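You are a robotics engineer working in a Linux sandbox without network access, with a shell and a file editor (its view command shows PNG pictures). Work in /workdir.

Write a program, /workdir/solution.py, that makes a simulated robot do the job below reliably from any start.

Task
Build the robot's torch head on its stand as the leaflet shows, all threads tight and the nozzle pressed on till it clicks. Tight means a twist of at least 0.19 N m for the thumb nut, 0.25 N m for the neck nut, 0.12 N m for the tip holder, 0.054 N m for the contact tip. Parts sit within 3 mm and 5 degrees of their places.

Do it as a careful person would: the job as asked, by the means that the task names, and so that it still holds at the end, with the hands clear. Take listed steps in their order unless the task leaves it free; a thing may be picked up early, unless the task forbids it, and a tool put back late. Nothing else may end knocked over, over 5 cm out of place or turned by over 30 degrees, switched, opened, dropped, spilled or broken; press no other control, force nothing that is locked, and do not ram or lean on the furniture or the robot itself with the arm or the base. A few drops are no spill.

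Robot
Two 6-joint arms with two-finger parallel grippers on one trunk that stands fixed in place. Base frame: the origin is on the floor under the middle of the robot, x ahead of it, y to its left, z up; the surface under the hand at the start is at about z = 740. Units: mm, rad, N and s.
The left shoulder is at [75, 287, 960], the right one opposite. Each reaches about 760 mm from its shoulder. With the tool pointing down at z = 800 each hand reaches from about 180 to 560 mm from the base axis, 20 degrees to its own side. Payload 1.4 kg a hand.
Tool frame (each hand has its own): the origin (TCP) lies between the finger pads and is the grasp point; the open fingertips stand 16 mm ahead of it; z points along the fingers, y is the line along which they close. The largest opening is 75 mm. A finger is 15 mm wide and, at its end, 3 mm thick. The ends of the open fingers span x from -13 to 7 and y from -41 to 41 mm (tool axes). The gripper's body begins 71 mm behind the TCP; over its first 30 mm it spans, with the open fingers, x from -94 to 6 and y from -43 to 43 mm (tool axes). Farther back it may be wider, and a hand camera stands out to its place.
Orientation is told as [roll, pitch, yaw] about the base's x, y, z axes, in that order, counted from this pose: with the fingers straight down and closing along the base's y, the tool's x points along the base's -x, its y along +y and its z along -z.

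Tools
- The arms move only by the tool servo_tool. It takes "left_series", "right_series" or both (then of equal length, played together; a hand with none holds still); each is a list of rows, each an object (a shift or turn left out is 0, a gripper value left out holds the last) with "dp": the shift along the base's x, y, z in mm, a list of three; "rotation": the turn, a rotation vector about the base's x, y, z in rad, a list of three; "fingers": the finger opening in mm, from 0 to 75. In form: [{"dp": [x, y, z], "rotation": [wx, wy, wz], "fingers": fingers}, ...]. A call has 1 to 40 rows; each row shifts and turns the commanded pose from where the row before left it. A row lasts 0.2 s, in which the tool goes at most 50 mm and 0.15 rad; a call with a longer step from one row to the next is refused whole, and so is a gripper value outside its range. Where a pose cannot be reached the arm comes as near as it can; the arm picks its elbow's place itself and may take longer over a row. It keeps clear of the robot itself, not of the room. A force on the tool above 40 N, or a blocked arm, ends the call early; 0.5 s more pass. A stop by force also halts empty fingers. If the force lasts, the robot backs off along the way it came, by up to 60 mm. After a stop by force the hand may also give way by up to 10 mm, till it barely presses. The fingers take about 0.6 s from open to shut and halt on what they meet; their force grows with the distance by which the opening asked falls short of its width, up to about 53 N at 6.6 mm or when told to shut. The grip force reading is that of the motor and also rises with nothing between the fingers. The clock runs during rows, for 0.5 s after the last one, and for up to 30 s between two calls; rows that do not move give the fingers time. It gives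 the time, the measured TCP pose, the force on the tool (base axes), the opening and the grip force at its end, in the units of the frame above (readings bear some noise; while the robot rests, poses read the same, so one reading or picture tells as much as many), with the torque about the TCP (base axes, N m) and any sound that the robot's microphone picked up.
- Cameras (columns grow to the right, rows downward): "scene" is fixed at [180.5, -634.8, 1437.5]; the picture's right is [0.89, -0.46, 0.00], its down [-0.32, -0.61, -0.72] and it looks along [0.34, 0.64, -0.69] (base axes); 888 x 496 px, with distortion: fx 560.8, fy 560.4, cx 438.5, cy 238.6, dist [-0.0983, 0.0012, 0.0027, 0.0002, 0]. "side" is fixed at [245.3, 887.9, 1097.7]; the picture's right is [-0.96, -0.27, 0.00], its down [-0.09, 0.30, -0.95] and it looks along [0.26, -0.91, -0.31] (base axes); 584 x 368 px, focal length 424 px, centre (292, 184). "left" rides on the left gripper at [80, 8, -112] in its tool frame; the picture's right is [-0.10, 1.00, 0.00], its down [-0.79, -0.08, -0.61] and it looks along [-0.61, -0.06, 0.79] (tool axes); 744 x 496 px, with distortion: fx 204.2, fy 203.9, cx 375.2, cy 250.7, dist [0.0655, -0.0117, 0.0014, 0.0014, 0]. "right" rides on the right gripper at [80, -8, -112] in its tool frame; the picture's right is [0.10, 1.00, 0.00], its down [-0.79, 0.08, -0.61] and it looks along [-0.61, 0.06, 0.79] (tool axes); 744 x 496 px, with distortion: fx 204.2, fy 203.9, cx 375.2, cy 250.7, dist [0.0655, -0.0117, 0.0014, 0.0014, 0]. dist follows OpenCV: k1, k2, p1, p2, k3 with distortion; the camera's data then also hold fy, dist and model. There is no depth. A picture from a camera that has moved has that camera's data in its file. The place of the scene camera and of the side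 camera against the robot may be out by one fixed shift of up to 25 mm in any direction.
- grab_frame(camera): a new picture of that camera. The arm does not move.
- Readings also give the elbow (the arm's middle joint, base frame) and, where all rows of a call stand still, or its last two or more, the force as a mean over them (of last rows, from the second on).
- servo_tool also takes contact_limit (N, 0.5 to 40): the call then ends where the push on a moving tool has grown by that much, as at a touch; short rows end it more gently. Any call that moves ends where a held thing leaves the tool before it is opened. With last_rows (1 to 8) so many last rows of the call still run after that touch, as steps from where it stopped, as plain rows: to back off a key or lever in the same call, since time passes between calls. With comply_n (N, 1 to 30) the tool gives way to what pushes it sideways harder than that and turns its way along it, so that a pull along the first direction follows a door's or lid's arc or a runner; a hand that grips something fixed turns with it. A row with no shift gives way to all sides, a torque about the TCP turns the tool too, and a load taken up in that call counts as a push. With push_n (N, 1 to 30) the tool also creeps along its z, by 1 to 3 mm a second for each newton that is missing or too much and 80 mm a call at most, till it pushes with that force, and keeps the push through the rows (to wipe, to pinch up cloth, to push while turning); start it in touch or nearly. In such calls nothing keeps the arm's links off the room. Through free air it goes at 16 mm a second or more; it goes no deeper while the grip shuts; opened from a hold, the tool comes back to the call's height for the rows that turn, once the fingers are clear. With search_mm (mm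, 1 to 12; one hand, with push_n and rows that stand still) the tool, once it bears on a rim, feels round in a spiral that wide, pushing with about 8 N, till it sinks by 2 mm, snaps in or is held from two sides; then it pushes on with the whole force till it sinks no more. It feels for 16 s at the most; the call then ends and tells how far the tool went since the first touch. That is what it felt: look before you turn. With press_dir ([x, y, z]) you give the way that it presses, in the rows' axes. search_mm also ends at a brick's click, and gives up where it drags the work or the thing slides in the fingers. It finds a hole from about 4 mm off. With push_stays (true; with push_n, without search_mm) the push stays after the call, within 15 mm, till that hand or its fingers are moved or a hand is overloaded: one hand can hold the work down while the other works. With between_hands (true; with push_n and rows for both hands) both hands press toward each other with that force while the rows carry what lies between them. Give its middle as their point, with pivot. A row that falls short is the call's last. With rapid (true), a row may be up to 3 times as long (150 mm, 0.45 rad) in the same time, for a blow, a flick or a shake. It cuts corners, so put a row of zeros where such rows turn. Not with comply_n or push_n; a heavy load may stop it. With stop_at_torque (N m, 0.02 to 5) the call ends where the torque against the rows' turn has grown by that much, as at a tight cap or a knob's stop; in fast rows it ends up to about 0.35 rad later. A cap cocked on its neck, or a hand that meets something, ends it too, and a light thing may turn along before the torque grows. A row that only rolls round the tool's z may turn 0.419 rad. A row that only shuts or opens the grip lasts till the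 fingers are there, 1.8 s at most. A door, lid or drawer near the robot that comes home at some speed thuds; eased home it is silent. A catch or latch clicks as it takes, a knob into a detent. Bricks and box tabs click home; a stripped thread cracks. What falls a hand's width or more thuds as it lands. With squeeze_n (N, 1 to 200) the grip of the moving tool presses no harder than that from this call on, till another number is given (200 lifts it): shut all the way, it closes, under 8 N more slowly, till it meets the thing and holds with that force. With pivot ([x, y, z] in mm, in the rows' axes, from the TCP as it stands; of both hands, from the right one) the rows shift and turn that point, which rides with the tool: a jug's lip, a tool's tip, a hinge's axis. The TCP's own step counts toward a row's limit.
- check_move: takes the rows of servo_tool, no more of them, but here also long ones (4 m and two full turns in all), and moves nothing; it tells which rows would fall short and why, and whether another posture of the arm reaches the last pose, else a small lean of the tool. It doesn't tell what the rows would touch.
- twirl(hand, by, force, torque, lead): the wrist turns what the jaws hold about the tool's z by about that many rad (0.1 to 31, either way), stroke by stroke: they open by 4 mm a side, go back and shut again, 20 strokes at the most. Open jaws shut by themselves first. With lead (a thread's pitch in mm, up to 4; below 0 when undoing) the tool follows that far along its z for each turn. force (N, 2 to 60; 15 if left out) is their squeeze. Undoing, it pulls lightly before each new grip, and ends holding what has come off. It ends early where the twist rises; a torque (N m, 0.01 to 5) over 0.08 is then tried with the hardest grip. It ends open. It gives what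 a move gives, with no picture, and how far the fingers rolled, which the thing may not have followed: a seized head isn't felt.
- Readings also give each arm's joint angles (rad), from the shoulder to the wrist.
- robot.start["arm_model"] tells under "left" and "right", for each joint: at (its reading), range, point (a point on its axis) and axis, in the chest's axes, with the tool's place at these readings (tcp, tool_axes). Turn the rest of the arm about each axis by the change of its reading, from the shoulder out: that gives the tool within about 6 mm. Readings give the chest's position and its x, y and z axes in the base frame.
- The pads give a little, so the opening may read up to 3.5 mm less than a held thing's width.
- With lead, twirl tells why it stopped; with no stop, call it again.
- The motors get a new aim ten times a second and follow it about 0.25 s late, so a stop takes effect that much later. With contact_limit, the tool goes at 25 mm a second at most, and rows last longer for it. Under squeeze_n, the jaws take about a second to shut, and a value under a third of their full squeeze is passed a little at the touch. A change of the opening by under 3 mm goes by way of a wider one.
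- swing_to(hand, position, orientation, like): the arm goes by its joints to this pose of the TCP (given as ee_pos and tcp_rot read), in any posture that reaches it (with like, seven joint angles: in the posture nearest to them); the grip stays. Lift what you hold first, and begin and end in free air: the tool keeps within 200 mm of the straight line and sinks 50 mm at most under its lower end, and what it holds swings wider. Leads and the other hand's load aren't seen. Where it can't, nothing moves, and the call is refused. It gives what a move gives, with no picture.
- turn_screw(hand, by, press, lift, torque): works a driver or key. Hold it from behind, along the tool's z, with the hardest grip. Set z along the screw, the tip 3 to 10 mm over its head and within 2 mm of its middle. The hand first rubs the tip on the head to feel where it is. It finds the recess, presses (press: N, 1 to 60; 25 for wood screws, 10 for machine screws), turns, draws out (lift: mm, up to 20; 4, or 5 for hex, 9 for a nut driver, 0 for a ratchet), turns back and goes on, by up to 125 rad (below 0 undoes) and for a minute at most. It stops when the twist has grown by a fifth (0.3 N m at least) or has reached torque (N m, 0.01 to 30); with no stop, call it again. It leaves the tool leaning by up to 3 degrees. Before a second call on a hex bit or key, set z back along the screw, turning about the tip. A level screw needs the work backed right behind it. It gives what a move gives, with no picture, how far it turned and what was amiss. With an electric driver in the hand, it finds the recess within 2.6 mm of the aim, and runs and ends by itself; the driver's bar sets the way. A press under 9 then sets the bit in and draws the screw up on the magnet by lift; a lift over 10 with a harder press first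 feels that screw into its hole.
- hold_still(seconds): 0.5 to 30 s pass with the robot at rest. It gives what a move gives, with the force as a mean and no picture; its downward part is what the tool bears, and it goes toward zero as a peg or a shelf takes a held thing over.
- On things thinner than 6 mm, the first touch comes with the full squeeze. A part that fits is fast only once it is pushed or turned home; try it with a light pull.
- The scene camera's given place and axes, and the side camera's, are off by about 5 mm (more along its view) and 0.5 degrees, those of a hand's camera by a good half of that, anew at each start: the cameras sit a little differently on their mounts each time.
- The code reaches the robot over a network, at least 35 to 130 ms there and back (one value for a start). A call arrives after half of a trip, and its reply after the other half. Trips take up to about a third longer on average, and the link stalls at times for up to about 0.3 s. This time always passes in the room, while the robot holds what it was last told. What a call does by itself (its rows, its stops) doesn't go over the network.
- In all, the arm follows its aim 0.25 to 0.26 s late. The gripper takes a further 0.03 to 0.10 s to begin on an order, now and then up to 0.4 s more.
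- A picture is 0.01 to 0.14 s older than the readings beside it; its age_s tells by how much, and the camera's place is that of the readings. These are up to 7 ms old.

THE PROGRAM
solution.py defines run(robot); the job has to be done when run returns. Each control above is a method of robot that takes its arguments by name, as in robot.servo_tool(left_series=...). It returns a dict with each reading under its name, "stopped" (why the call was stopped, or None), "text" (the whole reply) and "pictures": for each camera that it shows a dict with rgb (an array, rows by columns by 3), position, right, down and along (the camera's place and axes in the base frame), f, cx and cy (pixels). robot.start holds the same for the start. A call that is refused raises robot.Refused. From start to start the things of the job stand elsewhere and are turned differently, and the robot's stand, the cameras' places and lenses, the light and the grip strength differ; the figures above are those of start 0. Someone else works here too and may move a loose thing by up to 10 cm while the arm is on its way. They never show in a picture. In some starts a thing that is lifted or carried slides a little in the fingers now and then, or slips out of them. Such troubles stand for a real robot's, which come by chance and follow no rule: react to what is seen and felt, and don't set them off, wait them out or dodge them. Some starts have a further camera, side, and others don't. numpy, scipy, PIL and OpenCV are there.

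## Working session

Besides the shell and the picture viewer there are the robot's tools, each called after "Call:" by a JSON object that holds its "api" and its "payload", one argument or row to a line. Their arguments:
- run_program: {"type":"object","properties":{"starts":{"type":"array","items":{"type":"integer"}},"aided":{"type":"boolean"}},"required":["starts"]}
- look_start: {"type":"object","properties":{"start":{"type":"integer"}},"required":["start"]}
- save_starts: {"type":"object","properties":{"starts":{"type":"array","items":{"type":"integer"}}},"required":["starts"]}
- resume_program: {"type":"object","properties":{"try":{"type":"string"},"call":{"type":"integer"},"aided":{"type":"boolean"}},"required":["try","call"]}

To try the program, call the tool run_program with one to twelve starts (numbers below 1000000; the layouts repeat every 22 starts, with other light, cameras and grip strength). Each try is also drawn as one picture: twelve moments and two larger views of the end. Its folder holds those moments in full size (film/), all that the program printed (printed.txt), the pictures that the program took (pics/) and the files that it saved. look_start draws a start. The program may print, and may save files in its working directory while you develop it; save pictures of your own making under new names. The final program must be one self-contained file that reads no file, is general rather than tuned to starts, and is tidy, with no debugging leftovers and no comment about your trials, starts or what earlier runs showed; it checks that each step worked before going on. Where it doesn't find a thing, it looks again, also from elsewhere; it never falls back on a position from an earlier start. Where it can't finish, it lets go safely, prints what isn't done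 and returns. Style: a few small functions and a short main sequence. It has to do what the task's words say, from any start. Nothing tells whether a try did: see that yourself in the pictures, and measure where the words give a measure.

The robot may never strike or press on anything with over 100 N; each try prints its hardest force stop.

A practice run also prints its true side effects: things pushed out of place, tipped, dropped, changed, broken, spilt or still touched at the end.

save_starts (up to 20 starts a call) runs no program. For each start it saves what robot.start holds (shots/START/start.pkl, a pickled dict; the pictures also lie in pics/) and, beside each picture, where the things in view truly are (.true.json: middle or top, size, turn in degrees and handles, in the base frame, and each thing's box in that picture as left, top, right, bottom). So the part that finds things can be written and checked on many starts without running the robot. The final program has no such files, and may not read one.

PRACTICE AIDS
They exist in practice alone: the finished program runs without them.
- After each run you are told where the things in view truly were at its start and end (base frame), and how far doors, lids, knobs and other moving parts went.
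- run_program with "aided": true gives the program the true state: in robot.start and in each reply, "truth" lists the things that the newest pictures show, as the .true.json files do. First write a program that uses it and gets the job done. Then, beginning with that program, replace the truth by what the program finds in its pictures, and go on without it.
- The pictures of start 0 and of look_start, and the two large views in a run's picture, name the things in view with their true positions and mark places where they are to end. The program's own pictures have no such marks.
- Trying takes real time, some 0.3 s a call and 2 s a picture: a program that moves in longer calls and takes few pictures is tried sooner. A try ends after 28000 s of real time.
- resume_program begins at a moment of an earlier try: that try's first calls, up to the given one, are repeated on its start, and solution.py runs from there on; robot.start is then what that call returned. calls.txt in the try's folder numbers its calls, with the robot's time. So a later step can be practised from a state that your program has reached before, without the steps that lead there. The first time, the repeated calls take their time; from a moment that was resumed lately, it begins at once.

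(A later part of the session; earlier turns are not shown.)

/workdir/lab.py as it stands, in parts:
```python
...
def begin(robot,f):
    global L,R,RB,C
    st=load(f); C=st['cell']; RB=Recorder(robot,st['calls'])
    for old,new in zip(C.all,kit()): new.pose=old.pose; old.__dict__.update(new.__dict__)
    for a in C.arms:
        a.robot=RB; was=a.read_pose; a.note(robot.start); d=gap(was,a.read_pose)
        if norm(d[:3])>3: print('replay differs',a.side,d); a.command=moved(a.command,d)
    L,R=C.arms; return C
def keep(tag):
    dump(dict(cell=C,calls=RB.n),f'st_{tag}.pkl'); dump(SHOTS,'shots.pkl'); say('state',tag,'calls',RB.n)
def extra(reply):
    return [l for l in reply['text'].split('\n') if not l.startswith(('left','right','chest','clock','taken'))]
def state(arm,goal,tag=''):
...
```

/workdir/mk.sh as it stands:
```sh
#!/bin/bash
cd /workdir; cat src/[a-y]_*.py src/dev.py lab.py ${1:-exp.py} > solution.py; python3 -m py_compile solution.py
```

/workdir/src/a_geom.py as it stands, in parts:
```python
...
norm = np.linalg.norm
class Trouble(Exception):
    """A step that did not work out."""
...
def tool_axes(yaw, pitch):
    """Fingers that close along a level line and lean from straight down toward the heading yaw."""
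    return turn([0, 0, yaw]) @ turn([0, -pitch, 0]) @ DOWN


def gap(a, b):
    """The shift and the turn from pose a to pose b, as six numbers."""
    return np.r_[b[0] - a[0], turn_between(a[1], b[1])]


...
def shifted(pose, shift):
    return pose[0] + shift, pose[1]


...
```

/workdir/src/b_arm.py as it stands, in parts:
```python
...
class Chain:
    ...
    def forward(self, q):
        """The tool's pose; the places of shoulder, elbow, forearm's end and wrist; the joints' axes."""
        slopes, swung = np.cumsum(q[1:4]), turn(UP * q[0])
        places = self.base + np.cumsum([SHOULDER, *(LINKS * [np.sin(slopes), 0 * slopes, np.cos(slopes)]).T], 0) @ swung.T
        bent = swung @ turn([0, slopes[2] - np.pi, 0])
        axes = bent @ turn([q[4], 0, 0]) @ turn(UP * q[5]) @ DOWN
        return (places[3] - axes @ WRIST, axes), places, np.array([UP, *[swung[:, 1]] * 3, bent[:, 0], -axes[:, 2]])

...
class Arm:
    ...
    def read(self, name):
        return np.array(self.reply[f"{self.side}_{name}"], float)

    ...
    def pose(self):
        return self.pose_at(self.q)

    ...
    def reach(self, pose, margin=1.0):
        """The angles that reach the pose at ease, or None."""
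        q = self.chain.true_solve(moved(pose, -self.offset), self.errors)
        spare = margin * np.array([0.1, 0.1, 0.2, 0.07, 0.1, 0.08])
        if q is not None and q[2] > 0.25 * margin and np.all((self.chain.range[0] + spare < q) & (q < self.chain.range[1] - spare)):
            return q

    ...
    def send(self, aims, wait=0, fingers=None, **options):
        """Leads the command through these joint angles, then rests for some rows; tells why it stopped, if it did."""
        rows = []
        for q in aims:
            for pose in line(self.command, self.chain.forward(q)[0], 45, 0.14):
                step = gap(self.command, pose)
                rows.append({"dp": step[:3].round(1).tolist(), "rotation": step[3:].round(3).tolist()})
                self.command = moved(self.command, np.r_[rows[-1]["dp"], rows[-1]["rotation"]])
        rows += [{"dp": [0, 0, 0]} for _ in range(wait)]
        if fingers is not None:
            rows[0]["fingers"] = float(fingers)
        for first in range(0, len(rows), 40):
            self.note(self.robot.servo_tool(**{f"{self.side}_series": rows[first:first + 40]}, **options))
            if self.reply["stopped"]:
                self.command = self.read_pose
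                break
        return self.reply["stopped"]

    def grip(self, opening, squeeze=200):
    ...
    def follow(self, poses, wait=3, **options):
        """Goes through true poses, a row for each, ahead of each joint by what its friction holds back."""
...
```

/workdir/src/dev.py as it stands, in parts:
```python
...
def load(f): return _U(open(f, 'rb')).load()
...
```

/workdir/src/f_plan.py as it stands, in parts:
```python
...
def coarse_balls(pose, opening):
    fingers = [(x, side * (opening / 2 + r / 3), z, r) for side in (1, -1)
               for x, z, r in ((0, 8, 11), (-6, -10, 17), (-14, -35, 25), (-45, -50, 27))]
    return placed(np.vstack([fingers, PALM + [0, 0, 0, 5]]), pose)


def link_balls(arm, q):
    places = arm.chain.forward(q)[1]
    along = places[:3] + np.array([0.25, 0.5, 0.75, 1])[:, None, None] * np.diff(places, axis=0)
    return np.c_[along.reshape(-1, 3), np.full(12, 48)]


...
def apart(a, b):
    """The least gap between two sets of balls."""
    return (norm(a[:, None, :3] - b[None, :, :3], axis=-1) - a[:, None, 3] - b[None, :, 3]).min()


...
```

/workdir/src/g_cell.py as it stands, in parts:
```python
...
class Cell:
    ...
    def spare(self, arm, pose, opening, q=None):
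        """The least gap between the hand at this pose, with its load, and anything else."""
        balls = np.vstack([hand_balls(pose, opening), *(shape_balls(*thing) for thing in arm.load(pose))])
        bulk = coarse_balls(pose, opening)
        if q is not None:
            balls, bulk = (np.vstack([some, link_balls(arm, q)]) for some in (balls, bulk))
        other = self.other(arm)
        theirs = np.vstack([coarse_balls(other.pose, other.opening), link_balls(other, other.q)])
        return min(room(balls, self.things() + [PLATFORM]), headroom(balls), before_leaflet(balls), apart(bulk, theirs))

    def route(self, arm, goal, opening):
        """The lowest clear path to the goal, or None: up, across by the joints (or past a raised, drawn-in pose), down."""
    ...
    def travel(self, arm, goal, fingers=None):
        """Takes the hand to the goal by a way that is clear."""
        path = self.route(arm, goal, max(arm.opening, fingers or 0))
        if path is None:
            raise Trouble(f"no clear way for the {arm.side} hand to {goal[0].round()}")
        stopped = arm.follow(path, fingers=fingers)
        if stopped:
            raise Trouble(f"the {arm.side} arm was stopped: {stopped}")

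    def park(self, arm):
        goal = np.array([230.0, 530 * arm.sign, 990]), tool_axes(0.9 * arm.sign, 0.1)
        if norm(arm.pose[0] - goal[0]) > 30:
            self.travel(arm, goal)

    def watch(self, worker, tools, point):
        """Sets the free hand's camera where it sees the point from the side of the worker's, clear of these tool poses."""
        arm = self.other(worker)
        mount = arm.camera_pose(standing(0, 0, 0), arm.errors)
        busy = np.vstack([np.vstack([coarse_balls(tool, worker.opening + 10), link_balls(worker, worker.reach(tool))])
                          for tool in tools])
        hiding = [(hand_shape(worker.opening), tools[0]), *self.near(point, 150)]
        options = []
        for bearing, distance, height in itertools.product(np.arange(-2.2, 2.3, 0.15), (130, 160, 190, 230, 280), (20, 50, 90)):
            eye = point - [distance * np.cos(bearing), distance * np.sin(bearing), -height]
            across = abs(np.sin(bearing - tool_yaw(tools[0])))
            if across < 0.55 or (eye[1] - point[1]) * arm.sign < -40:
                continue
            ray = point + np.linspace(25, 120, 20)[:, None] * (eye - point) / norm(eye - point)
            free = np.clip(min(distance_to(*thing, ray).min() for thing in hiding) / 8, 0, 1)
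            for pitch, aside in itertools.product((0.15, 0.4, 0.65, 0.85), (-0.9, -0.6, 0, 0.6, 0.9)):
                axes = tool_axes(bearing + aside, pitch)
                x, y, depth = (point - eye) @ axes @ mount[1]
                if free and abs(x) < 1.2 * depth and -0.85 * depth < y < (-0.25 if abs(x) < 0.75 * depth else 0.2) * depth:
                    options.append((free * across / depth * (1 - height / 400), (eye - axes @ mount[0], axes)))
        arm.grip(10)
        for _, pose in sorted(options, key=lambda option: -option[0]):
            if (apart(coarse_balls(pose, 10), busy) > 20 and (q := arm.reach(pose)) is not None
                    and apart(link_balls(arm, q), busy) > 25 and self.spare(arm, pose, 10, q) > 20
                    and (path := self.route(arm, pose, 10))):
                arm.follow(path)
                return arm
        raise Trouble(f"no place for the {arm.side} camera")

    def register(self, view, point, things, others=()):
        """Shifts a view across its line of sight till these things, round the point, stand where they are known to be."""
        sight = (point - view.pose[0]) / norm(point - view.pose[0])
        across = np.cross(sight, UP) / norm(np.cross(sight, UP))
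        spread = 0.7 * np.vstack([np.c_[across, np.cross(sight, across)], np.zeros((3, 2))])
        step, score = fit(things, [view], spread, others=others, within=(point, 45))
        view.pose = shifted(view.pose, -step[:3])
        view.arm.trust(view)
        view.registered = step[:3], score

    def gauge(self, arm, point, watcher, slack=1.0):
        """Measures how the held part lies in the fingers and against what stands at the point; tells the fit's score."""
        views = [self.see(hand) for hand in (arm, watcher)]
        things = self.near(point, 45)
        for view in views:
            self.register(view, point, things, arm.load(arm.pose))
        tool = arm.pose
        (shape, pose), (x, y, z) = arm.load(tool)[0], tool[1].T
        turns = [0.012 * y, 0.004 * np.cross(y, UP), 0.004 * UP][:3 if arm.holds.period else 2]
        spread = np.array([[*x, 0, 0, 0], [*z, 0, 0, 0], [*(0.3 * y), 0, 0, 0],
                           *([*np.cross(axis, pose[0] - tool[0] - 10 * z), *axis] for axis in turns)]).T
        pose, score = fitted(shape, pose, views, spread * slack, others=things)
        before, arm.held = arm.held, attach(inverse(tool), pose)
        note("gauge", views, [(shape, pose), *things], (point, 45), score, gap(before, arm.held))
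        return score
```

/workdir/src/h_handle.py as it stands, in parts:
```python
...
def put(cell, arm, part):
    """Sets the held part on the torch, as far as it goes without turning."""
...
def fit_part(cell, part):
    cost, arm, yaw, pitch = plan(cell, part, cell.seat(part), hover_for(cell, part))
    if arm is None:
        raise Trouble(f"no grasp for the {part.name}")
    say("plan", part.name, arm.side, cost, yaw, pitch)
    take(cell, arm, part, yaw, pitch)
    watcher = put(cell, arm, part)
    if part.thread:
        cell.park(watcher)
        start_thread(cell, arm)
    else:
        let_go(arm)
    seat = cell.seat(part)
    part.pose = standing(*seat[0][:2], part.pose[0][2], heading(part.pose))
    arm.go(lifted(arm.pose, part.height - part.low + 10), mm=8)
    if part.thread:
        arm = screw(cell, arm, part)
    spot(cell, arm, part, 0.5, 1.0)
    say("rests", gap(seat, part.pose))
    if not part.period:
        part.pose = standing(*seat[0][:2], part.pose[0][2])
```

```bash
cd /workdir && cat runs/028_start2/log.txt | tail -70 | cut -c1-220; sed -n 80,125p runs/028_start2/calls.txt | cut -c1-260; cat off.py
```

```text
   44     1 plan insulating plate right 2.82 1.89 0.75
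   48    14 #0 spot 0.69 [-0.34 -0.26  0.  ] [ 0.   0.  -0.2] [(0.55,)]
   52    17 #1 spot 0.66 [-0.1   0.35  0.  ] [ 0.   0.  -0.1] [(0.46,)]
   54    19 at grasp [-0.63 -0.01  0.13]
   56    21 opening 46.1 54.1
   57    23 #2 spot 0.64 [ 0.49 -0.02  0.  ] [ 0.   0.  -0.4] [(0.5,)]
   62    38 watcher [514.54 157.39 809.63] 0.35 worker 1.57
   64    42 #3 gauge 0.69 [ 0.86 -0.23 -1.46] [-0.   0.2  0.2] [(0.69, [0.3, -0.1, -0.3], 0.68), (0.69, [-0.3, -0.3, -0.8], 0.6)]
   64    42 gauged e [ 1.2 -3.2 42.6] [-0.8  0.9 -0.6] cmd [-0.   2.2  0.1] F [-1.   0.4  1. ]  
   67    60 #5 gauge 0.65 [-0.17 -0.03 -0.11] [ 0.1 -0.3 -0.1] [(0.67, [0.3, -0.0, -0.1], 0.61), (0.68, [-0.3, -0.3, -0.7], 0.59)]
   67    60 gauged e [ 0.6 -1.9 36.7] [-0.2  0.3 -0.4] cmd [1.5 3.  6.6] F [ 6.1  3.1 -2.6]  
   69    62 lower 0 e [ 0.5  0.3 37.1] [-0.1 -0.  -0. ] cmd [ 0.1  0.9 -1.2] F [-5.  -2.9  0.5]  
   70    63 lower 0 e [-0.5 -0.8 34.3] [-0.1  0.1 -0.1] cmd [ 0.8  2.  -0.1] F [1.3 0.8 1. ]  
   71    64 lower 0 e [-0.1 -0.2 32.5] [0.  0.3 0. ] cmd [ 0.6  1.9 -1.8] F [-7.1 -5.   3.5]  
   72    64 lower 1 e [-0.1 -0.1 32.1] [0.2 0.3 0.1] cmd [ 1.7  0.7 -2.8] F [-6.1 -5.1  3.8]  
   73    65 lower 0 e [-0.1 -1.5 26.6] [-0.3  0.  -0.2] cmd [1.4 1.9 0.2] F [-5.2 -3.8 -0.1]  
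   74    66 lower 0 e [-0.  -1.2 20.9] [-0.2 -0.1 -0.1] cmd [0.1 3.5 0.1] F [-0.9  0.5  1.2]  
   75    70 lower 0 e [-0.6 -0.4 15.6] [-0.2 -0.  -0.1] cmd [ 0.3  3.  -0.3] F [ 0.2 -1.1  2.2]  
   76    71 lower 0 e [ 0.  -0.7  9.7] [-0.3  0.  -0.2] cmd [1.2 2.9 0.5] F [-0.8 -0.7  0.9]  
   77    71 lower 0 e [ 0.  -0.7  3. ] [-0.3 -0.  -0.1] cmd [0.9 2.8 1. ] F [-0.2 -1.   1.1]  
   78    72 lower 0 e [-0.2 -0.5 -1.2] [0.3 0.3 0. ] cmd [ 0.8  2.7 -1.5] F [-0.5 -2.1  4.8]  
   79    73 lower 0 e [-0.4 -0.4 -2. ] [0.2 0.6 0.1] cmd [ 1.7  1.5 -5.5] F [-6.8 -8.4  9.6]  
   80    73 lower 1 e [-0.4 -0.4 -2. ] [ 0.2  0.6 -0. ] cmd [ 2.   1.6 -5.4] F [-7.3 -7.2  9.2]  
   81    74 lower 2 e [-0.5 -0.4 -1.8] [ 0.3  0.3 -0. ] cmd [ 2.8  1.7 -5.1] F [ 3.1 -3.8 11.7]  
   83    85 #7 gauge 0.59 [0.71 0.24 0.44] [ 0.   0.8 -0.1] [(0.66, [0.0, 0.0, 0.0], 0.0), (0.68, [-0.1, -0.1, -0.4], 0.52)]
   83    85 gauged e [ 0.4 -0.9  0.2] [-0.4 -0.  -0.1] cmd [ 2.8  1.7 -5.1] F [ 3.1 -3.8 11.7]  
   86    89 #9 spot 0.59 [0.42 0.26 0.15] [0.  0.  0.1] [(0.61,)]
   86    89 rests [0.42 0.26 0.31 0.   0.   3.14]
   86    89 state 1 calls 86
   86    89 plan torch body left 1.6 -0.89 0.55
   90   100 #10 spot 0.6 [-0.17  0.32  0.  ] [ 0.   0.  -0.1] [(0.81,)]
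   93   103 #11 spot 0.61 [ 0.04 -0.4   0.  ] [0. 0. 0.] [(0.71,)]
   94   104 at grasp [-0.64 -0.48  0.58]
   96   107 opening 39.1 54.5
   97   109 #12 spot 0.61 [0.23 0.16 0.  ] [ 0.   0.  -0.1] [(0.73,)]
  102   123 watcher [301.69 340.01 765.59] 1.88 worker 0.14
  104   126 #13 gauge 0.65 [ 0.15  0.05 -0.12] [0.  0.3 0. ] [(0.77, [-0.5, -0.1, -0.8], 0.54), (0.38, [0.0, 0.0, 0.0], 0.0)]
  104   126 gauged e [-5.4 -0.6 29.7] [ 0.1  1.8 -0.2] cmd [5.8 0.7 2.2] F [ 0.3 -0.1 -0.7]  
  107   132 #15 gauge 0.65 [0.02 0.   0.  ] [0. 0. 0.] [(0.76, [-0.4, 0.0, -0.6], 0.47), (0.45, [0.0, 0.0, 0.0], 0.0)]
  107   132 gauged e [-4.8  0.1 26.8] [ 0.1  1.4 -0.1] cmd [ 5.9 -0.2  5. ] F [ 2.7 -1.2 -2.4]  
  109   135 lower 0 e [-1.1 -0.5 20.8] [-0.   0.2  0.1] cmd [2.6 1.2 0.8] F [-4.3  3.5 -2.3]  
  110   136 lower 0 e [-1.3 -0.  17.2] [0.  0.4 0.1] cmd [ 3.1  1.  -0.2] F [ 1.2 -0.7  0.2]  
  111   137 lower 0 e [-1.1  0.3 11.7] [0.2 0.5 0.2] cmd [ 3.2  0.6 -0.5] F [ 0.  -1.3 -0.3]  
  112   138 lower 0 e [-1.   0.1  6.3] [0.1 0.3 0.1] cmd [3.5 0.2 0.5] F [ 0.4 -0.4 -0.2]  
  113   138 lower 0 e [-1.  -0.1  0.2] [ 0.1  0.3 -0.1] cmd [3.2 0.3 0.1] F [ 0.9 -0.2  0.1]  
  114   140 lower 0 e [ 1.   0.8 -1.9] [0.  0.1 0. ] cmd [ 1.6 -0.1 -3.8] F [-3.8  2.4  8.1]  
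  115   141 lower 1 e [-0.3 -0.8 -2.2] [ 0.1  0.1 -0.2] cmd [ 1.9  0.1 -5.5] F [-4.8  3.  11.3]  
  116   142 lower 2 e [ 0.2  0.  -2.3] [ 0.1  0.1 -0.1] cmd [ 1.6  0.2 -5.7] F [-4.   2.6 12.5]  
  118   147 #17 gauge 0.62 [ 0.44  0.03 -0.42] [0.  0.3 0. ] [(0.73, [-0.3, 0.0, -0.5], 0.56), (0.37, [0.0, 0.0, 0.0], 0.0)]
  118   147 gauged e [ 0.  -0.7  0.7] [-0.1  0.1 -0.2] cmd [ 1.6  0.2 -5.7] F [-4.   2.6 12.5]  
  121   154 #19 spot 0.63 [-0.   -0.73 -0.26] [0. 0. 0.] [(0.77,)]
  121   154 rests [-0.   -0.73  0.43  0.    0.    3.14]
  121   154 state 2 calls 121
  121   154 plan thumb nut left 2.1 0.35 0.45
  121   155 state x calls 121
80 151.5 s servo_tool
81 152.5 s servo_tool
82 152.5 s grab_frame
83 152.7 s grab_frame
84 156.1 s servo_tool
85 157.9 s servo_tool
86 157.9 s grab_frame
87 161.8 s servo_tool
88 166.9 s servo_tool
89 173.9 s servo_tool
90 173.9 s grab_frame
91 177.0 s servo_tool
92 178.3 s servo_tool
93 178.4 s grab_frame
94 180.7 s servo_tool
95 183.1 s servo_tool
96 184.4 s servo_tool
97 184.4 s grab_frame
98 188.2 s servo_tool
99 194.2 s servo_tool
100 195.7 s servo_tool
101 199.1 s servo_tool
102 199.8 s servo_tool
103 199.9 s grab_frame
104 200.3 s grab_frame
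105 202.9 s servo_tool
106 202.9 s grab_frame
107 203.4 s grab_frame
108 206.0 s servo_tool
109 207.0 s servo_tool
110 207.9 s servo_tool
111 208.9 s servo_tool
112 209.8 s servo_tool
113 210.8 s servo_tool
114 211.8 s servo_tool
115 212.7 s servo_tool
116 213.7 s servo_tool
117 213.7 s grab_frame
118 214.1 s grab_frame
119 217.4 s servo_tool
120 219.8 s servo_tool
121 219.8 s grab_frame
import glob
for f in sorted(glob.glob('/workdir/src/[a-y]_*.py'))+['/workdir/src/dev.py']: exec(compile(open(f).read(),f,'exec'))
class Fake:
    def __init__(s,log): s.start=log[0][2]
    def grab_frame(s,camera): return s.cur
def views_of(run,arms=None):
    log=pickle.load(open(f'/workdir/runs/{run}/log.pkl','rb')); fk=Fake(log)
    if arms is None: arms=[Arm(fk,s) for s in('left','right')]
    for a in arms: a.robot=fk
    V=[]
    for n,k,r in log[1:]:
        if n=='grab_frame':
            if k['camera'] in('left','right'): fk.cur=r; V.append(arms[k['camera']=='right'].look())
        elif 'left_ee_pos' in r:
            for a in arms: a.note(r)
    return arms,V
def tile(ims,f='/workdir/v/a.png',w=1900):
    ims=[np.clip(i if i.ndim==3 else np.dstack([i]*3),0,255).astype(np.uint8) for i in ims]
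    rows=[[]]
    for i in ims:
        if rows[-1] and sum(j.shape[1] for j in rows[-1])+i.shape[1]>w: rows.append([])
        rows[-1].append(i)
    R=[np.hstack([np.pad(i,((0,max(j.shape[0] for j in r)-i.shape[0]),(0,0),(0,0))) for i in r]) for r in rows]
    cv2.imwrite(f,np.vstack([np.pad(r,((0,0),(0,max(j.shape[1] for j in R)-r.shape[1]),(0,0))) for r in R])[...,::-1])
def grid(v,o,e1,e2,r1,r2,S=8,gam=0.6,step=5):
    u,w=np.meshgrid(np.arange(r1[0],r1[1],1/S),np.arange(r2[1],r2[0],-1/S))
    m=v.project(np.array(o,float)+u[...,None]*np.array(e1)+w[...,None]*np.array(e2)).astype(np.float32)
    im=cv2.remap((255*(v.rgb/255).clip(0,1)**gam).astype(np.uint8),m[...,0],m[...,1],cv2.INTER_LANCZOS4)
    for a in range(int(np.ceil(r1[0]/step))*step,int(r1[1]),step):
        for b in range(int(np.ceil(r2[0]/step))*step,int(r2[1]),step):
            big=a%(2*step)==0 and b%(2*step)==0
            cv2.circle(im,(int((a-r1[0])*S),int((r2[1]-b)*S)),1,(0,255,255) if big else (255,0,255),-1)
            if a==int(np.ceil(r1[0]/step))*step and b%(2*step)==0: cv2.putText(im,str(b),(0,int((r2[1]-b)*S)),0,0.4,(255,255,255),1)
            if b==int(np.ceil(r2[0]/step))*step and a%(2*step)==0: cv2.putText(im,str(a),(int((a-r1[0])*S)-8,im.shape[0]-3),0,0.35,(255,255,255),1)
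    return im
def side(v,xy,r1,r2,**k):
    d=np.r_[xy,0]-v.pose[0]; e=np.array([d[1],-d[0],0])/np.hypot(d[0],d[1]); return grid(v,np.r_[xy,0],e,UP,r1,r2,**k)
def top(v,o,r,**k): return grid(v,o,[0,-1.,0],[1.,0,0],(-r[0],r[0]),(-r[1],r[1]),**k)
import json
def truth(s):
    T={}
    for c in('scene','left','right','side'):
        f=f'/workdir/shots/{s%22}/pics/000_{c}.true.json'
        if os.path.exists(f):
            for t in json.load(open(f))['things']: T[(t['name'],tuple(t['centre']))]=t
    return list(T.values())
def overlay(v,things,size=420,pad=6,gam=0.6,others=(),draw=True,within=None):
    px=v.project(visible_edges(things,v,others,within)[0])
    if len(px)==0: return np.zeros((size,size,3))
    c=(px.max(0)+px.min(0))/2; r=(px.max(0)-px.min(0)).max()/2+pad; S=size/(2*r)
    M=np.array([[S,0,-S*(c[0]-r)],[0,S,-S*(c[1]-r)]])
    im=cv2.warpAffine((255*(v.rgb/255).clip(0,1)**gam).astype(np.uint8),M,(size,size),flags=cv2.INTER_CUBIC)
    if draw:
        for p in px@M[:,:2].T+M[:,2]: cv2.circle(im,(int(p[0]*16),int(p[1]*16)),14,(0,255,255),-1,cv2.LINE_AA,4)
    return im[::-1,::-1]
def good_views(V,p,n=3):
    o=[]
    for v in V:
        u=v.project(p[None]+[0,0,15.])[0]
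        if 30<u[0]<714 and 20<u[1]<(205 if 190<u[0]<555 else 470): o.append((norm(v.pose[0]-p),v))
    return [v for d,v in sorted(o,key=lambda t:t[0])[:n]]
View.hands=[]; View.slopes=None

SHAPES={p.name:p.shape for p in kit()}
def unpack(v):
    v.rgb=255*(cv2.imdecode(v.jpg,1).astype(np.float32)/255)**2; v.slopes=None; soft=blur(v.rgb,0.6)
    v.bench=(greenness(soft) > 0.115) & (soft[..., 1] > 1.07 * soft[..., 0]) & (soft[..., 1] > 14); return v
```

```bash
cd /workdir && ls runs/028_start2 && cat runs/028_start2/printed.txt | tail -20 && cp solution.py /tmp/sol_028.py && cat > solution.py <<'E'
def run(robot):
    print(robot.start['text'][:2500]); print(robot.start.get('stopped'))
E
```

```text
calls.txt
film
film.png
log.txt
pics
printed.txt
shots.pkl
solution.py
st_1.pkl
st_2.pkl
st_x.pkl
    take(cell, arm, part, yaw, pitch)
    ~~~~^^^^^^^^^^^^^^^^^^^^^^^^^^^^^
  File "solution.py", line 999, in take
    cell.park(cell.other(arm))
    ~~~~~~~~~^^^^^^^^^^^^^^^^^
  File "solution.py", line 876, in park
    self.travel(arm, goal)
    ~~~~~~~~~~~^^^^^^^^^^^
  File "solution.py", line 868, in travel
    raise Trouble(f"no clear way for the {arm.side} hand to {goal[0].round()}")
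<run_path>.Trouble: no clear way for the right hand to [ 230. -530.  990.]

   44     1 plan insulating plate right 2.82 1.89 0.75
   86    89 rests [0.42 0.26 0.31 0.   0.   3.14]
   86    89 state 1 calls 86
   86    89 plan torch body left 1.6 -0.89 0.55
  121   154 rests [-0.   -0.73  0.43  0.    0.    3.14]
  121   154 state 2 calls 121
  121   154 plan thumb nut left 2.1 0.35 0.45
  121   155 state x calls 121
```

Call:
{"api": "resume_program", "payload": {
  "try": "028_start2",
  "call": 101
}}

```text
start 2: the program ran to its end; ended at 198 s after 0 calls; force stops 0; side effects: th body is still touched; picture: runs/029_start2/film.png
truly, at the start (base frame, mm): insulating plate middle [276.0, 270.0, 745.0], turned 108.0 degrees; torch body middle [542.0, 234.0, 766.0], turned 31.0 degrees; rubber boot middle [641.0, 386.0, 755.0], turned 47.0 degrees; torch neck middle [570.0, -105.0, 808.0], turned -90.0 degrees; wire liner middle [570.0, -165.0, 768.0], turned -90.0 degrees; insulator sleeve middle [421.0, -171.0, 747.0], turned -28.0 degrees; gas diffuser middle [563.0, 102.0, 746.0], turned -148.0 degrees; thumb nut middle [582.0, 495.0, 749.0], turned -35.0 degrees; thumb nut middle [391.0, 100.0, 749.0], turned 23.0 degrees; neck nut middle [493.0, -252.0, 749.0], turned 111.0 degrees; tip holder middle [492.0, -79.0, 758.0], turned 58.0 degrees; contact tip middle [570.0, -220.0, 791.0], turned -90.0 degrees; gas nozzle middle [368.0, -26.0, 777.0], turned 160.0 degrees
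truly, at the end (base frame, mm): insulating plate middle [490.0, 51.0, 773.0], turned 90.0 degrees; torch body middle [485.0, 50.0, 833.0], turned 90.0 degrees; rubber boot middle [641.0, 386.0, 755.0], turned 47.0 degrees; torch neck middle [570.0, -105.0, 808.0], turned -90.0 degrees; insulator sleeve middle [421.0, -171.0, 747.0], turned -28.0 degrees; gas diffuser middle [563.0, 102.0, 746.0], turned -148.0 degrees; thumb nut middle [582.0, 495.0, 749.0], turned -35.0 degrees; thumb nut middle [391.0, 100.0, 749.0], turned 23.0 degrees; neck nut middle [493.0, -252.0, 749.0], turned 111.0 degrees; tip holder middle [492.0, -79.0, 758.0], turned 58.0 degrees; contact tip middle [570.0, -220.0, 791.0], turned -90.0 degrees; gas nozzle middle [368.0, -26.0, 777.0], turned 160.0 degrees; leaflet middle [806.0, 17.0, 873.0], turned -86.0 degrees
clock: 198.3
left_ee_pos: [480.6, 52.6, 839.6]
left_tcp_rot: [0.012, -0.478, 0.101]
left_wrist_force: [-2.0, 0.9, -2.7]
left_ft_torque: [0.03, 0.07, 0.01]
left_opening: 39.3
left_grasp_force: 54.7
left_joint angles: [0.585, 0.721, 0.0, 1.422, 0.625, 1.878, 0.63]
left_elbow: [221.1, 191.1, 1157.3]
right_ee_pos: [298.9, 354.2, 785.0]
right_tcp_rot: [-0.391, -0.89, 2.169]
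right_wrist_force: [-1.0, -0.4, 3.1]
right_ft_torque: [-0.01, -0.01, -0.06]
right_opening: 10.6
right_grasp_force: 0.0
right_joint angles: [1.157, 1.52, 0.0, 0.332, 0.41, 1.152, -0.623]
right_elbow: [173.6, -41.6, 974.5]
right hand out of reach, approached as far as the arm can: row 11 (row 11: the arm is stretched; short by 4.0 mm and 0.017 rad)
right joints allow a turn about the tool's z of: [0.0, -1.396]
chest position: [-0.0, -0.1, 960.0]
chest axes: [[1.0, 0.0, 0.0], [0.0, 1.0, 0.0], [0.0, 0.0, 1.0]]
None
```

Call:
{"api": "resume_program", "payload": {
  "try": "028_start2",
  "call": 100
}}

```text
start 2: the program ran to its end; ended at 195 s after 0 calls; force stops 0; side effects: th body is still touched; picture: runs/030_start2/film.png
truly, at the start (base frame, mm): insulating plate middle [276.0, 270.0, 745.0], turned 108.0 degrees; torch body middle [542.0, 234.0, 766.0], turned 31.0 degrees; rubber boot middle [641.0, 386.0, 755.0], turned 47.0 degrees; torch neck middle [570.0, -105.0, 808.0], turned -90.0 degrees; wire liner middle [570.0, -165.0, 768.0], turned -90.0 degrees; insulator sleeve middle [421.0, -171.0, 747.0], turned -28.0 degrees; gas diffuser middle [563.0, 102.0, 746.0], turned -148.0 degrees; thumb nut middle [582.0, 495.0, 749.0], turned -35.0 degrees; thumb nut middle [391.0, 100.0, 749.0], turned 23.0 degrees; neck nut middle [493.0, -252.0, 749.0], turned 111.0 degrees; tip holder middle [492.0, -79.0, 758.0], turned 58.0 degrees; contact tip middle [570.0, -220.0, 791.0], turned -90.0 degrees; gas nozzle middle [368.0, -26.0, 777.0], turned 160.0 degrees
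truly, at the end (base frame, mm): insulating plate middle [490.0, 51.0, 773.0], turned 90.0 degrees; torch body middle [484.0, 50.0, 833.0], turned 89.0 degrees; rubber boot middle [641.0, 386.0, 755.0], turned 47.0 degrees; torch neck middle [570.0, -105.0, 808.0], turned -90.0 degrees; wire liner middle [570.0, -165.0, 768.0], turned -90.0 degrees; insulator sleeve middle [421.0, -171.0, 747.0], turned -28.0 degrees; gas diffuser middle [563.0, 102.0, 746.0], turned -148.0 degrees; thumb nut middle [582.0, 495.0, 749.0], turned -35.0 degrees; thumb nut middle [391.0, 100.0, 749.0], turned 23.0 degrees; neck nut middle [493.0, -252.0, 749.0], turned 111.0 degrees; tip holder middle [492.0, -79.0, 758.0], turned 58.0 degrees; contact tip middle [570.0, -220.0, 791.0], turned -90.0 degrees; gas nozzle middle [368.0, -26.0, 777.0], turned 160.0 degrees; leaflet middle [806.0, 17.0, 873.0], turned -86.0 degrees
clock: 195.0
left_ee_pos: [480.5, 52.7, 839.7]
left_tcp_rot: [0.014, -0.478, 0.101]
left_wrist_force: [-2.5, 1.2, -2.6]
left_mean force: [-2.7, 1.94, -1.44]
left_ft_torque: [0.03, 0.09, -0.04]
left_opening: 39.0
left_grasp_force: 54.5
left_joint angles: [0.585, 0.721, 0.0, 1.422, 0.625, 1.878, 0.63]
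left_elbow: [222.5, 193.5, 1157.1]
right_ee_pos: [261.0, -88.4, 877.8]
right_tcp_rot: [0.255, -0.551, 0.409]
right_wrist_force: [1.7, 0.2, -0.3]
right_mean force: [1.3, 0.12, -0.28]
right_ft_torque: [0.02, -0.01, 0.06]
right_opening: 10.3
right_grasp_force: 0.0
right_joint angles: [0.724, -0.19, 0.0, 2.498, 0.237, 1.489, 0.269]
right_elbow: [37.9, -318.8, 1217.2]
right joints allow a turn about the tool's z of: [1.745, -2.443]
chest position: [-0.0, -0.1, 960.0]
chest axes: [[1.0, 0.0, 0.0], [0.0, 1.0, 0.0], [0.0, 0.0, 1.0]]
None
```

Call:
{"api": "resume_program", "payload": {
  "try": "028_start2",
  "call": 88
}}

```text
start 2: the program ran to its end; ended at 166 s after 0 calls; force stops 0; side effects: none; picture: runs/031_start2/film.png
truly, at the start (base frame, mm): insulating plate middle [276.0, 270.0, 745.0], turned 108.0 degrees; torch body middle [542.0, 234.0, 766.0], turned 31.0 degrees; rubber boot middle [641.0, 386.0, 755.0], turned 47.0 degrees; torch neck middle [570.0, -105.0, 808.0], turned -90.0 degrees; wire liner middle [570.0, -165.0, 768.0], turned -90.0 degrees; insulator sleeve middle [421.0, -171.0, 747.0], turned -28.0 degrees; gas diffuser middle [563.0, 102.0, 746.0], turned -148.0 degrees; thumb nut middle [582.0, 495.0, 749.0], turned -35.0 degrees; thumb nut middle [391.0, 100.0, 749.0], turned 23.0 degrees; neck nut middle [493.0, -252.0, 749.0], turned 111.0 degrees; tip holder middle [492.0, -79.0, 758.0], turned 58.0 degrees; contact tip middle [570.0, -220.0, 791.0], turned -90.0 degrees; gas nozzle middle [368.0, -26.0, 777.0], turned 160.0 degrees
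truly, at the end (base frame, mm): insulating plate middle [490.0, 51.0, 773.0], turned 90.0 degrees; torch body middle [542.0, 234.0, 766.0], turned 31.0 degrees; rubber boot middle [641.0, 386.0, 755.0], turned 47.0 degrees; torch neck middle [570.0, -105.0, 808.0], turned -90.0 degrees; wire liner middle [570.0, -165.0, 768.0], turned -90.0 degrees; insulator sleeve middle [421.0, -171.0, 747.0], turned -28.0 degrees; gas diffuser middle [563.0, 102.0, 746.0], turned -148.0 degrees; thumb nut middle [582.0, 495.0, 749.0], turned -35.0 degrees; thumb nut middle [391.0, 100.0, 749.0], turned 23.0 degrees; neck nut middle [493.0, -252.0, 749.0], turned 111.0 degrees; tip holder middle [492.0, -79.0, 758.0], turned 58.0 degrees; contact tip middle [570.0, -220.0, 791.0], turned -90.0 degrees; gas nozzle middle [368.0, -26.0, 777.0], turned 160.0 degrees; leaflet middle [806.0, 17.0, 873.0], turned -86.0 degrees
clock: 166.2
left_ee_pos: [510.6, 161.7, 803.7]
left_tcp_rot: [0.022, -0.81, 0.311]
left_wrist_force: [-0.1, -0.5, -0.1]
left_mean force: [-0.27, 0.13, 1.07]
left_ft_torque: [0.02, 0.07, -0.04]
left_opening: 8.8
left_grasp_force: 0.0
left_joint angles: [0.435, 0.607, 0.0, 1.932, -0.04, 2.103, 0.572]
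left_elbow: [215.5, 228.5, 1176.1]
right_ee_pos: [261.3, -88.2, 878.0]
right_tcp_rot: [0.256, -0.551, 0.409]
right_wrist_force: [3.0, 1.7, -0.3]
right_mean force: [2.86, 1.61, -0.22]
right_ft_torque: [0.02, -0.02, 0.07]
right_opening: 58.0
right_grasp_force: 0.0
right_joint angles: [0.723, -0.19, 0.0, 2.498, 0.236, 1.485, 0.267]
right_elbow: [38.9, -318.8, 1217.2]
right joints allow a turn about the tool's z of: [1.745, -2.443]
chest position: [-0.0, -0.1, 960.0]
chest axes: [[1.0, 0.0, 0.0], [0.0, 1.0, 0.0], [0.0, 0.0, 1.0]]
None
```

Call:
{"api": "resume_program", "payload": {
  "try": "028_start2",
  "call": 87
}}

```text
start 2: the program ran to its end; ended at 161 s after 0 calls; force stops 0; side effects: none; picture: runs/032_start2/film.png
truly, at the start (base frame, mm): insulating plate middle [276.0, 270.0, 745.0], turned 108.0 degrees; torch body middle [542.0, 234.0, 766.0], turned 31.0 degrees; rubber boot middle [641.0, 386.0, 755.0], turned 47.0 degrees; torch neck middle [570.0, -105.0, 808.0], turned -90.0 degrees; wire liner middle [570.0, -165.0, 768.0], turned -90.0 degrees; insulator sleeve middle [421.0, -171.0, 747.0], turned -28.0 degrees; gas diffuser middle [563.0, 102.0, 746.0], turned -148.0 degrees; thumb nut middle [582.0, 495.0, 749.0], turned -35.0 degrees; thumb nut middle [391.0, 100.0, 749.0], turned 23.0 degrees; neck nut middle [493.0, -252.0, 749.0], turned 111.0 degrees; tip holder middle [492.0, -79.0, 758.0], turned 58.0 degrees; contact tip middle [570.0, -220.0, 791.0], turned -90.0 degrees; gas nozzle middle [368.0, -26.0, 777.0], turned 160.0 degrees
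truly, at the end (base frame, mm): insulating plate middle [490.0, 51.0, 773.0], turned 90.0 degrees; torch body middle [542.0, 234.0, 766.0], turned 31.0 degrees; rubber boot middle [641.0, 386.0, 755.0], turned 47.0 degrees; torch neck middle [570.0, -105.0, 808.0], turned -90.0 degrees; insulator sleeve middle [421.0, -171.0, 747.0], turned -28.0 degrees; gas diffuser middle [563.0, 102.0, 746.0], turned -148.0 degrees; thumb nut middle [582.0, 495.0, 749.0], turned -35.0 degrees; thumb nut middle [391.0, 100.0, 749.0], turned 23.0 degrees; neck nut middle [493.0, -252.0, 749.0], turned 111.0 degrees; tip holder middle [492.0, -79.0, 758.0], turned 58.0 degrees; contact tip middle [570.0, -220.0, 791.0], turned -90.0 degrees; gas nozzle middle [368.0, -26.0, 777.0], turned 160.0 degrees; leaflet middle [806.0, 17.0, 873.0], turned -86.0 degrees
clock: 161.1
left_ee_pos: [510.6, 161.7, 803.8]
left_tcp_rot: [0.022, -0.81, 0.311]
left_wrist_force: [-0.2, -0.5, 0.0]
left_ft_torque: [0.03, 0.06, 0.0]
left_opening: 9.1
left_grasp_force: 0.0
left_joint angles: [0.433, 0.606, 0.0, 1.932, -0.04, 2.103, 0.572]
left_elbow: [214.1, 226.1, 1176.3]
right_ee_pos: [492.6, 47.6, 873.8]
right_tcp_rot: [0.008, -0.765, 1.579]
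right_wrist_force: [-0.6, 0.7, -1.3]
right_ft_torque: [0.07, -0.04, 0.03]
right_opening: 58.3
right_grasp_force: 0.0
right_joint angles: [0.546, 0.899, 0.0, 1.042, 0.752, 0.929, -0.887]
right_elbow: [253.6, -183.6, 1124.5]
right hand out of reach, approached as far as the arm can: row 8 (row 8: the arm would meet the other arm; short by 12.0 mm and 0.0 rad)
right joints allow a turn about the tool's z of: [0.0, -0.175]
chest position: [-0.0, -0.1, 960.0]
chest axes: [[1.0, 0.0, 0.0], [0.0, 1.0, 0.0], [0.0, 0.0, 1.0]]
None
```

```bash
cd /workdir && python3 -c "
exec(open('off.py').read())
st=load('runs/028_start2/st_1.pkl'); C=st['cell']
for a in C.arms: print(a.side,a.chain.range, a.q)
R=C.arms[1]
goal = np.array([230.0, -530, 990]), tool_axes(-0.9, 0.1)
p=C.route(R,goal,R.opening)
print(len(p))
for x in p: print(x[0].round(),R.reach(x,0))
"
```

```text
left [[-3.02 -1.54 -0.21 -1.3  -1.54 -2.06]
 [ 2.58  2.06  2.81  1.78  1.54  2.06]] [-0.43  0.61  1.69  0.2   0.53  0.57]
right [[-2.58 -1.54 -0.21 -1.3  -1.54 -2.06]
 [ 3.02  2.06  2.81  1.78  1.54  2.06]] [0.55 0.98 0.94 0.77 0.63 0.88]
60
[496.  44. 813.] [0.55 0.96 0.93 0.8  0.63 0.88]
[496.  44. 824.] [0.55 0.95 0.91 0.83 0.63 0.88]
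[496.  44. 835.] [0.55 0.93 0.9  0.86 0.63 0.88]
[496.  44. 846.] [0.55 0.92 0.87 0.9  0.63 0.88]
[496.  44. 858.] [0.55 0.91 0.85 0.94 0.63 0.88]
[496.  44. 869.] [0.55 0.9  0.82 0.97 0.63 0.88]
[496.  44. 880.] [0.55 0.89 0.79 1.01 0.63 0.88]
[496.  44. 891.] [0.55 0.89 0.75 1.05 0.63 0.88]
[496.  44. 903.] [0.55 0.88 0.72 1.09 0.63 0.88]
[496.  44. 914.] [0.55 0.88 0.67 1.14 0.63 0.88]
[496.  44. 925.] [0.55 0.89 0.62 1.19 0.63 0.88]
[496.  44. 936.] [0.55 0.89 0.56 1.24 0.63 0.88]
[496.  44. 948.] [0.55 0.91 0.5  1.29 0.63 0.88]
[496.  44. 959.] [0.55 0.92 0.41 1.36 0.64 0.88]
[496.  44. 970.] [0.55 0.96 0.31 1.43 0.64 0.88]
[504.  25. 971.] [0.51 0.94 0.33 1.43 0.62 0.87]
[512.   7. 973.] [0.48 0.92 0.35 1.44 0.61 0.85]
[518. -12. 974.] [0.45 0.9  0.38 1.44 0.59 0.83]
[524. -31. 975.] [0.41 0.88 0.4  1.44 0.58 0.81]
[528. -50. 977.] [0.38 0.86 0.43 1.44 0.56 0.79]
[532. -69. 978.] [0.35 0.84 0.45 1.45 0.55 0.77]
[535. -88. 979.] [0.31 0.83 0.48 1.45 0.53 0.75]
[ 538. -107.  980.] [0.28 0.81 0.5  1.45 0.52 0.73]
[ 539. -126.  981.] [0.25 0.79 0.53 1.45 0.5  0.71]
[ 540. -145.  983.] [0.21 0.77 0.55 1.46 0.49 0.69]
[ 540. -163.  984.] [0.18 0.75 0.58 1.46 0.47 0.67]
[ 539. -182.  985.] [0.15 0.73 0.6  1.46 0.46 0.65]
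[ 537. -200.  986.] [0.11 0.71 0.63 1.46 0.44 0.63]
[ 534. -218.  987.] [0.08 0.69 0.65 1.47 0.43 0.61]
[ 531. -236.  987.] [0.05 0.67 0.68 1.47 0.41 0.59]
[ 527. -254.  988.] [0.02 0.66 0.7  1.47 0.4  0.57]
[ 523. -271.  989.] [-0.02  0.64  0.72  1.47  0.38  0.56]
[ 517. -287.  990.] [-0.05  0.62  0.75  1.48  0.37  0.54]
[ 511. -304.  991.] [-0.08  0.6   0.77  1.48  0.35  0.52]
[ 505. -320.  991.] [-0.12  0.58  0.8   1.48  0.34  0.5 ]
[ 497. -335.  992.] [-0.15  0.56  0.82  1.48  0.32  0.48]
[ 490. -350.  992.] [-0.18  0.54  0.85  1.49  0.31  0.46]
[ 481. -365.  993.] [-0.22  0.52  0.87  1.49  0.29  0.44]
[ 472. -379.  993.] [-0.25  0.5   0.9   1.49  0.28  0.42]
[ 463. -392.  994.] [-0.28  0.49  0.92  1.49  0.26  0.4 ]
[ 453. -405.  994.] [-0.32  0.47  0.95  1.5   0.25  0.38]
[ 443. -417.  994.] [-0.35  0.45  0.97  1.5   0.23  0.36]
[ 432. -429.  995.] [-0.38  0.43  1.    1.5   0.22  0.34]
[ 421. -440.  995.] [-0.42  0.41  1.02  1.5   0.2   0.32]
[ 410. -451.  995.] [-0.45  0.39  1.05  1.51  0.19  0.3 ]
[ 398. -461.  995.] [-0.48  0.37  1.07  1.51  0.17  0.28]
[ 386. -470.  995.] [-0.51  0.35  1.09  1.51  0.16  0.26]
[ 373. -478.  995.] [-0.55  0.33  1.12  1.51  0.14  0.25]
[ 361. -486.  995.] [-0.58  0.32  1.14  1.52  0.13  0.23]
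[ 348. -494.  995.] [-0.61  0.3   1.17  1.52  0.11  0.21]
[ 335. -500.  994.] [-0.65  0.28  1.19  1.52  0.1   0.19]
[ 322. -506.  994.] [-0.68  0.26  1.22  1.52  0.08  0.17]
[ 309. -512.  994.] [-0.71  0.24  1.24  1.53  0.07  0.15]
[ 296. -516.  993.] [-0.75  0.22  1.27  1.53  0.05  0.13]
[ 283. -520.  993.] [-0.78  0.2   1.29  1.53  0.04  0.11]
[ 269. -524.  992.] [-0.81  0.18  1.32  1.53  0.02  0.09]
[ 256. -526.  991.] [-0.85  0.16  1.34  1.54  0.01  0.07]
[ 243. -529.  991.] [-0.88  0.15  1.37  1.54 -0.01  0.05]
[ 230. -530.  990.] [-0.91  0.13  1.39  1.54 -0.02  0.03]
[ 230. -530.  990.] [-0.91  0.13  1.39  1.54 -0.02  0.03]
```

```bash
cd /workdir
cat > exp_guard.py <<'E'
import re
def run(robot):
    C=begin(robot,'/workdir/runs/028_start2/st_1.pkl'); rng=np.random.default_rng(0); n=0; out=[]
    theirs=np.vstack([coarse_balls(L.pose,L.opening),link_balls(L,L.q)])
    while n<70:
        end=(L.pose[0]+[-80,0,80]+rng.normal(size=3)*[70,40,60],tool_axes(rng.uniform(-0.3,1.8),rng.uniform(0.2,0.8)))
        d=np.array([rng.uniform(-.5,.5),-1,rng.uniform(-.2,.8)]); d/=norm(d)
        P=[shifted(end,d*7*k) for k in range(36,-1,-1)]
        Q=[R.reach(p,0.5) for p in P]
        if any(q is None for q in Q) or end[0][2]<770: continue
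        A=[apart(np.vstack([coarse_balls(p,R.opening),link_balls(R,q)]),theirs) for p,q in zip(P,Q)]
        if A[0]<70 or A[-1]>0: continue
        rows=[]; c=R.command
        for p in [shifted(c,[0,-60,0])]+[R.chain.forward(q)[0] for q in Q]:
            s=gap(c,p); c=p; rows.append(dict(dp=s[:3].tolist(),rotation=s[3:].tolist()))
        r=robot.check_move(right_series=rows); n+=1
        if n==1: print({k:v for k,v in r.items() if k!='pictures'})
        m=re.search(r'rows? (\d+)',r['text'])
        if m:
            k=max(int(m[1])-2,0); b=np.vstack([coarse_balls(P[k],R.opening),link_balls(R,Q[k])])
            D=norm(b[:,None,:3]-theirs[None,:,:3],axis=-1)-b[:,None,3]-theirs[None,:,3]
            out.append((round(A[k]),k,tuple(int(i) for i in np.unravel_index(D.argmin(),D.shape))))
        else: out.append((-99,0,0))
    print(sorted(out,key=lambda o:-o[0]),len(theirs))
E
./mk.sh exp_guard.py
```

```text
(no output)
```

Call:
{"api": "resume_program", "payload": {
  "try": "028_start2",
  "call": 86
}}

```text
start 2: the program ran to its end; ended at 165 s after 70 calls; force stops 0; side effects: none; picture: runs/033_start2/film.png
truly, at the start (base frame, mm): insulating plate middle [276.0, 270.0, 745.0], turned 108.0 degrees; torch body middle [542.0, 234.0, 766.0], turned 31.0 degrees; rubber boot middle [641.0, 386.0, 755.0], turned 47.0 degrees; torch neck middle [570.0, -105.0, 808.0], turned -90.0 degrees; wire liner middle [570.0, -165.0, 768.0], turned -90.0 degrees; insulator sleeve middle [421.0, -171.0, 747.0], turned -28.0 degrees; gas diffuser middle [563.0, 102.0, 746.0], turned -148.0 degrees; thumb nut middle [582.0, 495.0, 749.0], turned -35.0 degrees; thumb nut middle [391.0, 100.0, 749.0], turned 23.0 degrees; neck nut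 middle [493.0, -252.0, 749.0], turned 111.0 degrees; tip holder middle [492.0, -79.0, 758.0], turned 58.0 degrees; contact tip middle [570.0, -220.0, 791.0], turned -90.0 degrees; gas nozzle middle [368.0, -26.0, 777.0], turned 160.0 degrees
truly, at the end (base frame, mm): insulating plate middle [490.0, 51.0, 773.0], turned 90.0 degrees; torch body middle [542.0, 234.0, 766.0], turned 31.0 degrees; rubber boot middle [641.0, 386.0, 755.0], turned 47.0 degrees; torch neck middle [570.0, -105.0, 808.0], turned -90.0 degrees; insulator sleeve middle [421.0, -171.0, 747.0], turned -28.0 degrees; gas diffuser middle [563.0, 102.0, 746.0], turned -148.0 degrees; thumb nut middle [582.0, 495.0, 749.0], turned -35.0 degrees; thumb nut middle [391.0, 100.0, 749.0], turned 23.0 degrees; neck nut middle [493.0, -252.0, 749.0], turned 111.0 degrees; tip holder middle [492.0, -79.0, 758.0], turned 58.0 degrees; contact tip middle [570.0, -220.0, 791.0], turned -90.0 degrees; gas nozzle middle [368.0, -26.0, 777.0], turned 160.0 degrees; leaflet middle [806.0, 17.0, 873.0], turned -86.0 degrees
{'stopped': None, 'text': 'right hand would fall short: row 25, 26, 27, 28, 29, 30, 31, 32, 33, 34, 35, 36, 37, 38 (row 25: the arm would meet the other arm; short by 4.0 mm and 0.0 rad; no clear posture reaches the last pose from here)', 'right hand would fall short': 'row 25, 26, 27, 28, 29, 30, 31, 32, 33, 34, 35, 36, 37, 38 (row 25: the arm would meet the other arm; short by 4.0 mm and 0.0 rad; no clear posture reaches the last pose from here)'}
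[(32, 18, (2, 17)), (30, 19, (3, 43)), (30, 25, (0, 40)), (18, 23, (9, 36)), (17, 16, (9, 22)), (17, 21, (10, 22)), (16, 8, (3, 43)), (14, 12, (3, 43)), (12, 16, (10, 43)), (11, 23, (9, 22)), (11, 13, (7, 37)), (11, 20, (7, 34)), (10, 18, (3, 17)), (9, 22, (3, 39)), (8, 13, (10, 39)), (8, 26, (3, 43)), (7, 22, (10, 42)), (7, 22, (3, 43)), (3, 25, (3, 43)), (3, 21, (8, 42)), (2, 17, (3, 36)), (1, 18, (10, 39)), (1, 20, (3, 34)), (0, 26, (7, 37)), (0, 33, (10, 39)), (0, 19, (3, 22)), (-1, 21, (3, 42)), (-1, 27, (10, 43)), (-1, 23, (9, 22)), (-1, 28, (3, 42)), (-1, 28, (10, 39)), (-1, 27, (3, 42)), (-2, 27, (8, 43)), (-2, 21, (0, 30)), (-3, 14, (3, 43)), (-3, 31, (3, 22)), (-4, 23, (2, 43)), (-5, 17, (3, 39)), (-5, 30, (10, 22)), (-5, 34, (10, 37)), (-6, 21, (10, 43)), (-6, 18, (3, 22)), (-6, 14, (3, 22)), (-7, 19, (3, 43)), (-7, 20, (7, 42)), (-7, 32, (8, 37)), (-7, 25, (10, 43)), (-7, 25, (10, 43)), (-8, 23, (7, 22)), (-8, 21, (3, 34)), (-8, 36, (3, 17)), (-9, 21, (1, 22)), (-9, 24, (3, 43)), (-11, 17, (3, 43)), (-11, 22, (3, 42)), (-11, 24, (0, 22)), (-12, 29, (7, 42)), (-14, 24, (3, 22)), (-14, 31, (4, 30)), (-16, 22, (0, 37)), (-16, 32, (3, 42)), (-17, 36, (3, 22)), (-17, 22, (2, 22)), (-18, 29, (2, 37)), (-18, 23, (8, 22)), (-19, 18, (3, 22)), (-20, 31, (2, 37)), (-21, 29, (2, 22)), (-22, 28, (1, 22)), (-29, 34, (2, 31))] 44
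```

```bash
cd /workdir && python3 - <<'E'
import re
def sub(f,a,b):
    s=open(f).read(); assert s.count(a)==1,(f,a,s.count(a)); open(f,'w').write(s.replace(a,b))
sub('src/b_arm.py','''            if self.reply["stopped"]:
                self.command = self.read_pose
                break
        return self.reply["stopped"]
''','''            stopped = self.reply["stopped"] or next((text for text in self.reply["text"].split("\\n") if "out of reach" in text), None)
            if stopped:
                self.command = self.read_pose
                return stopped
''')
sub('src/g_cell.py','apart(bulk, theirs))','apart(bulk, theirs) - 26)')
sub('src/g_cell.py','apart(coarse_balls(pose, 10), busy) > 20','apart(coarse_balls(pose, 10), busy) > 40')
sub('src/g_cell.py','apart(link_balls(arm, q), busy) > 25','apart(link_balls(arm, q), busy) > 40')
sub('src/g_cell.py','''                arm.follow(path)
                return arm''','''                self.run(arm, path)
                return arm''')
sub('src/g_cell.py','''        stopped = arm.follow(path, fingers=fingers)
        if stopped:
            raise Trouble(f"the {arm.side} arm was stopped: {stopped}")
''','''        self.run(arm, path, fingers)

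    def run(self, arm, path, fingers=None):
        stopped = arm.follow(path, fingers=fingers)
        if stopped or norm(arm.pose[0] - path[-1][0]) > 25:
            raise Trouble(f"the {arm.side} arm did not get through: {stopped}")
''')
sub('src/g_cell.py','def register(self, view, point, things, others=()):','def register(self, view, point, things, others=(), radius=45):')
sub('src/g_cell.py','within=(point, 45))\n        view.pose','within=(point, radius))\n        view.pose')
sub('src/g_cell.py','self.register(view, point, things, arm.load(arm.pose))','self.register(view, point, things, arm.load(arm.pose), 30 + max(15, arm.holds.shape[0].extent[0]))')
sub('src/h_handle.py','''    watcher = put(cell, arm, part)
    if part.thread:
        cell.park(watcher)
        start_thread''','''    cell.park(put(cell, arm, part))
    if part.thread:
        start_thread''')
sub('lab.py',"if not l.startswith(('left','right','chest','clock','taken'))]","if not l.startswith(('left_','right_','chest','clock','taken','left joints','right joints'))]")
E
cat > exp.py <<'E'
STATE,FIRST,LAST='/tmp/st_s2.pkl',0,5
def run(robot):
    C=begin(robot,STATE)
    try:
        for i in range(FIRST,LAST):
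            fit_part(C,C.parts[i]); keep(i+1)
    except Exception: print(traceback.format_exc()[-700:]); keep('x')
    print('\n'.join(l for l in LOG if any(k in l for k in('plan','rests','state','!!'))))
E
./mk.sh
```

```text
(no output)
```

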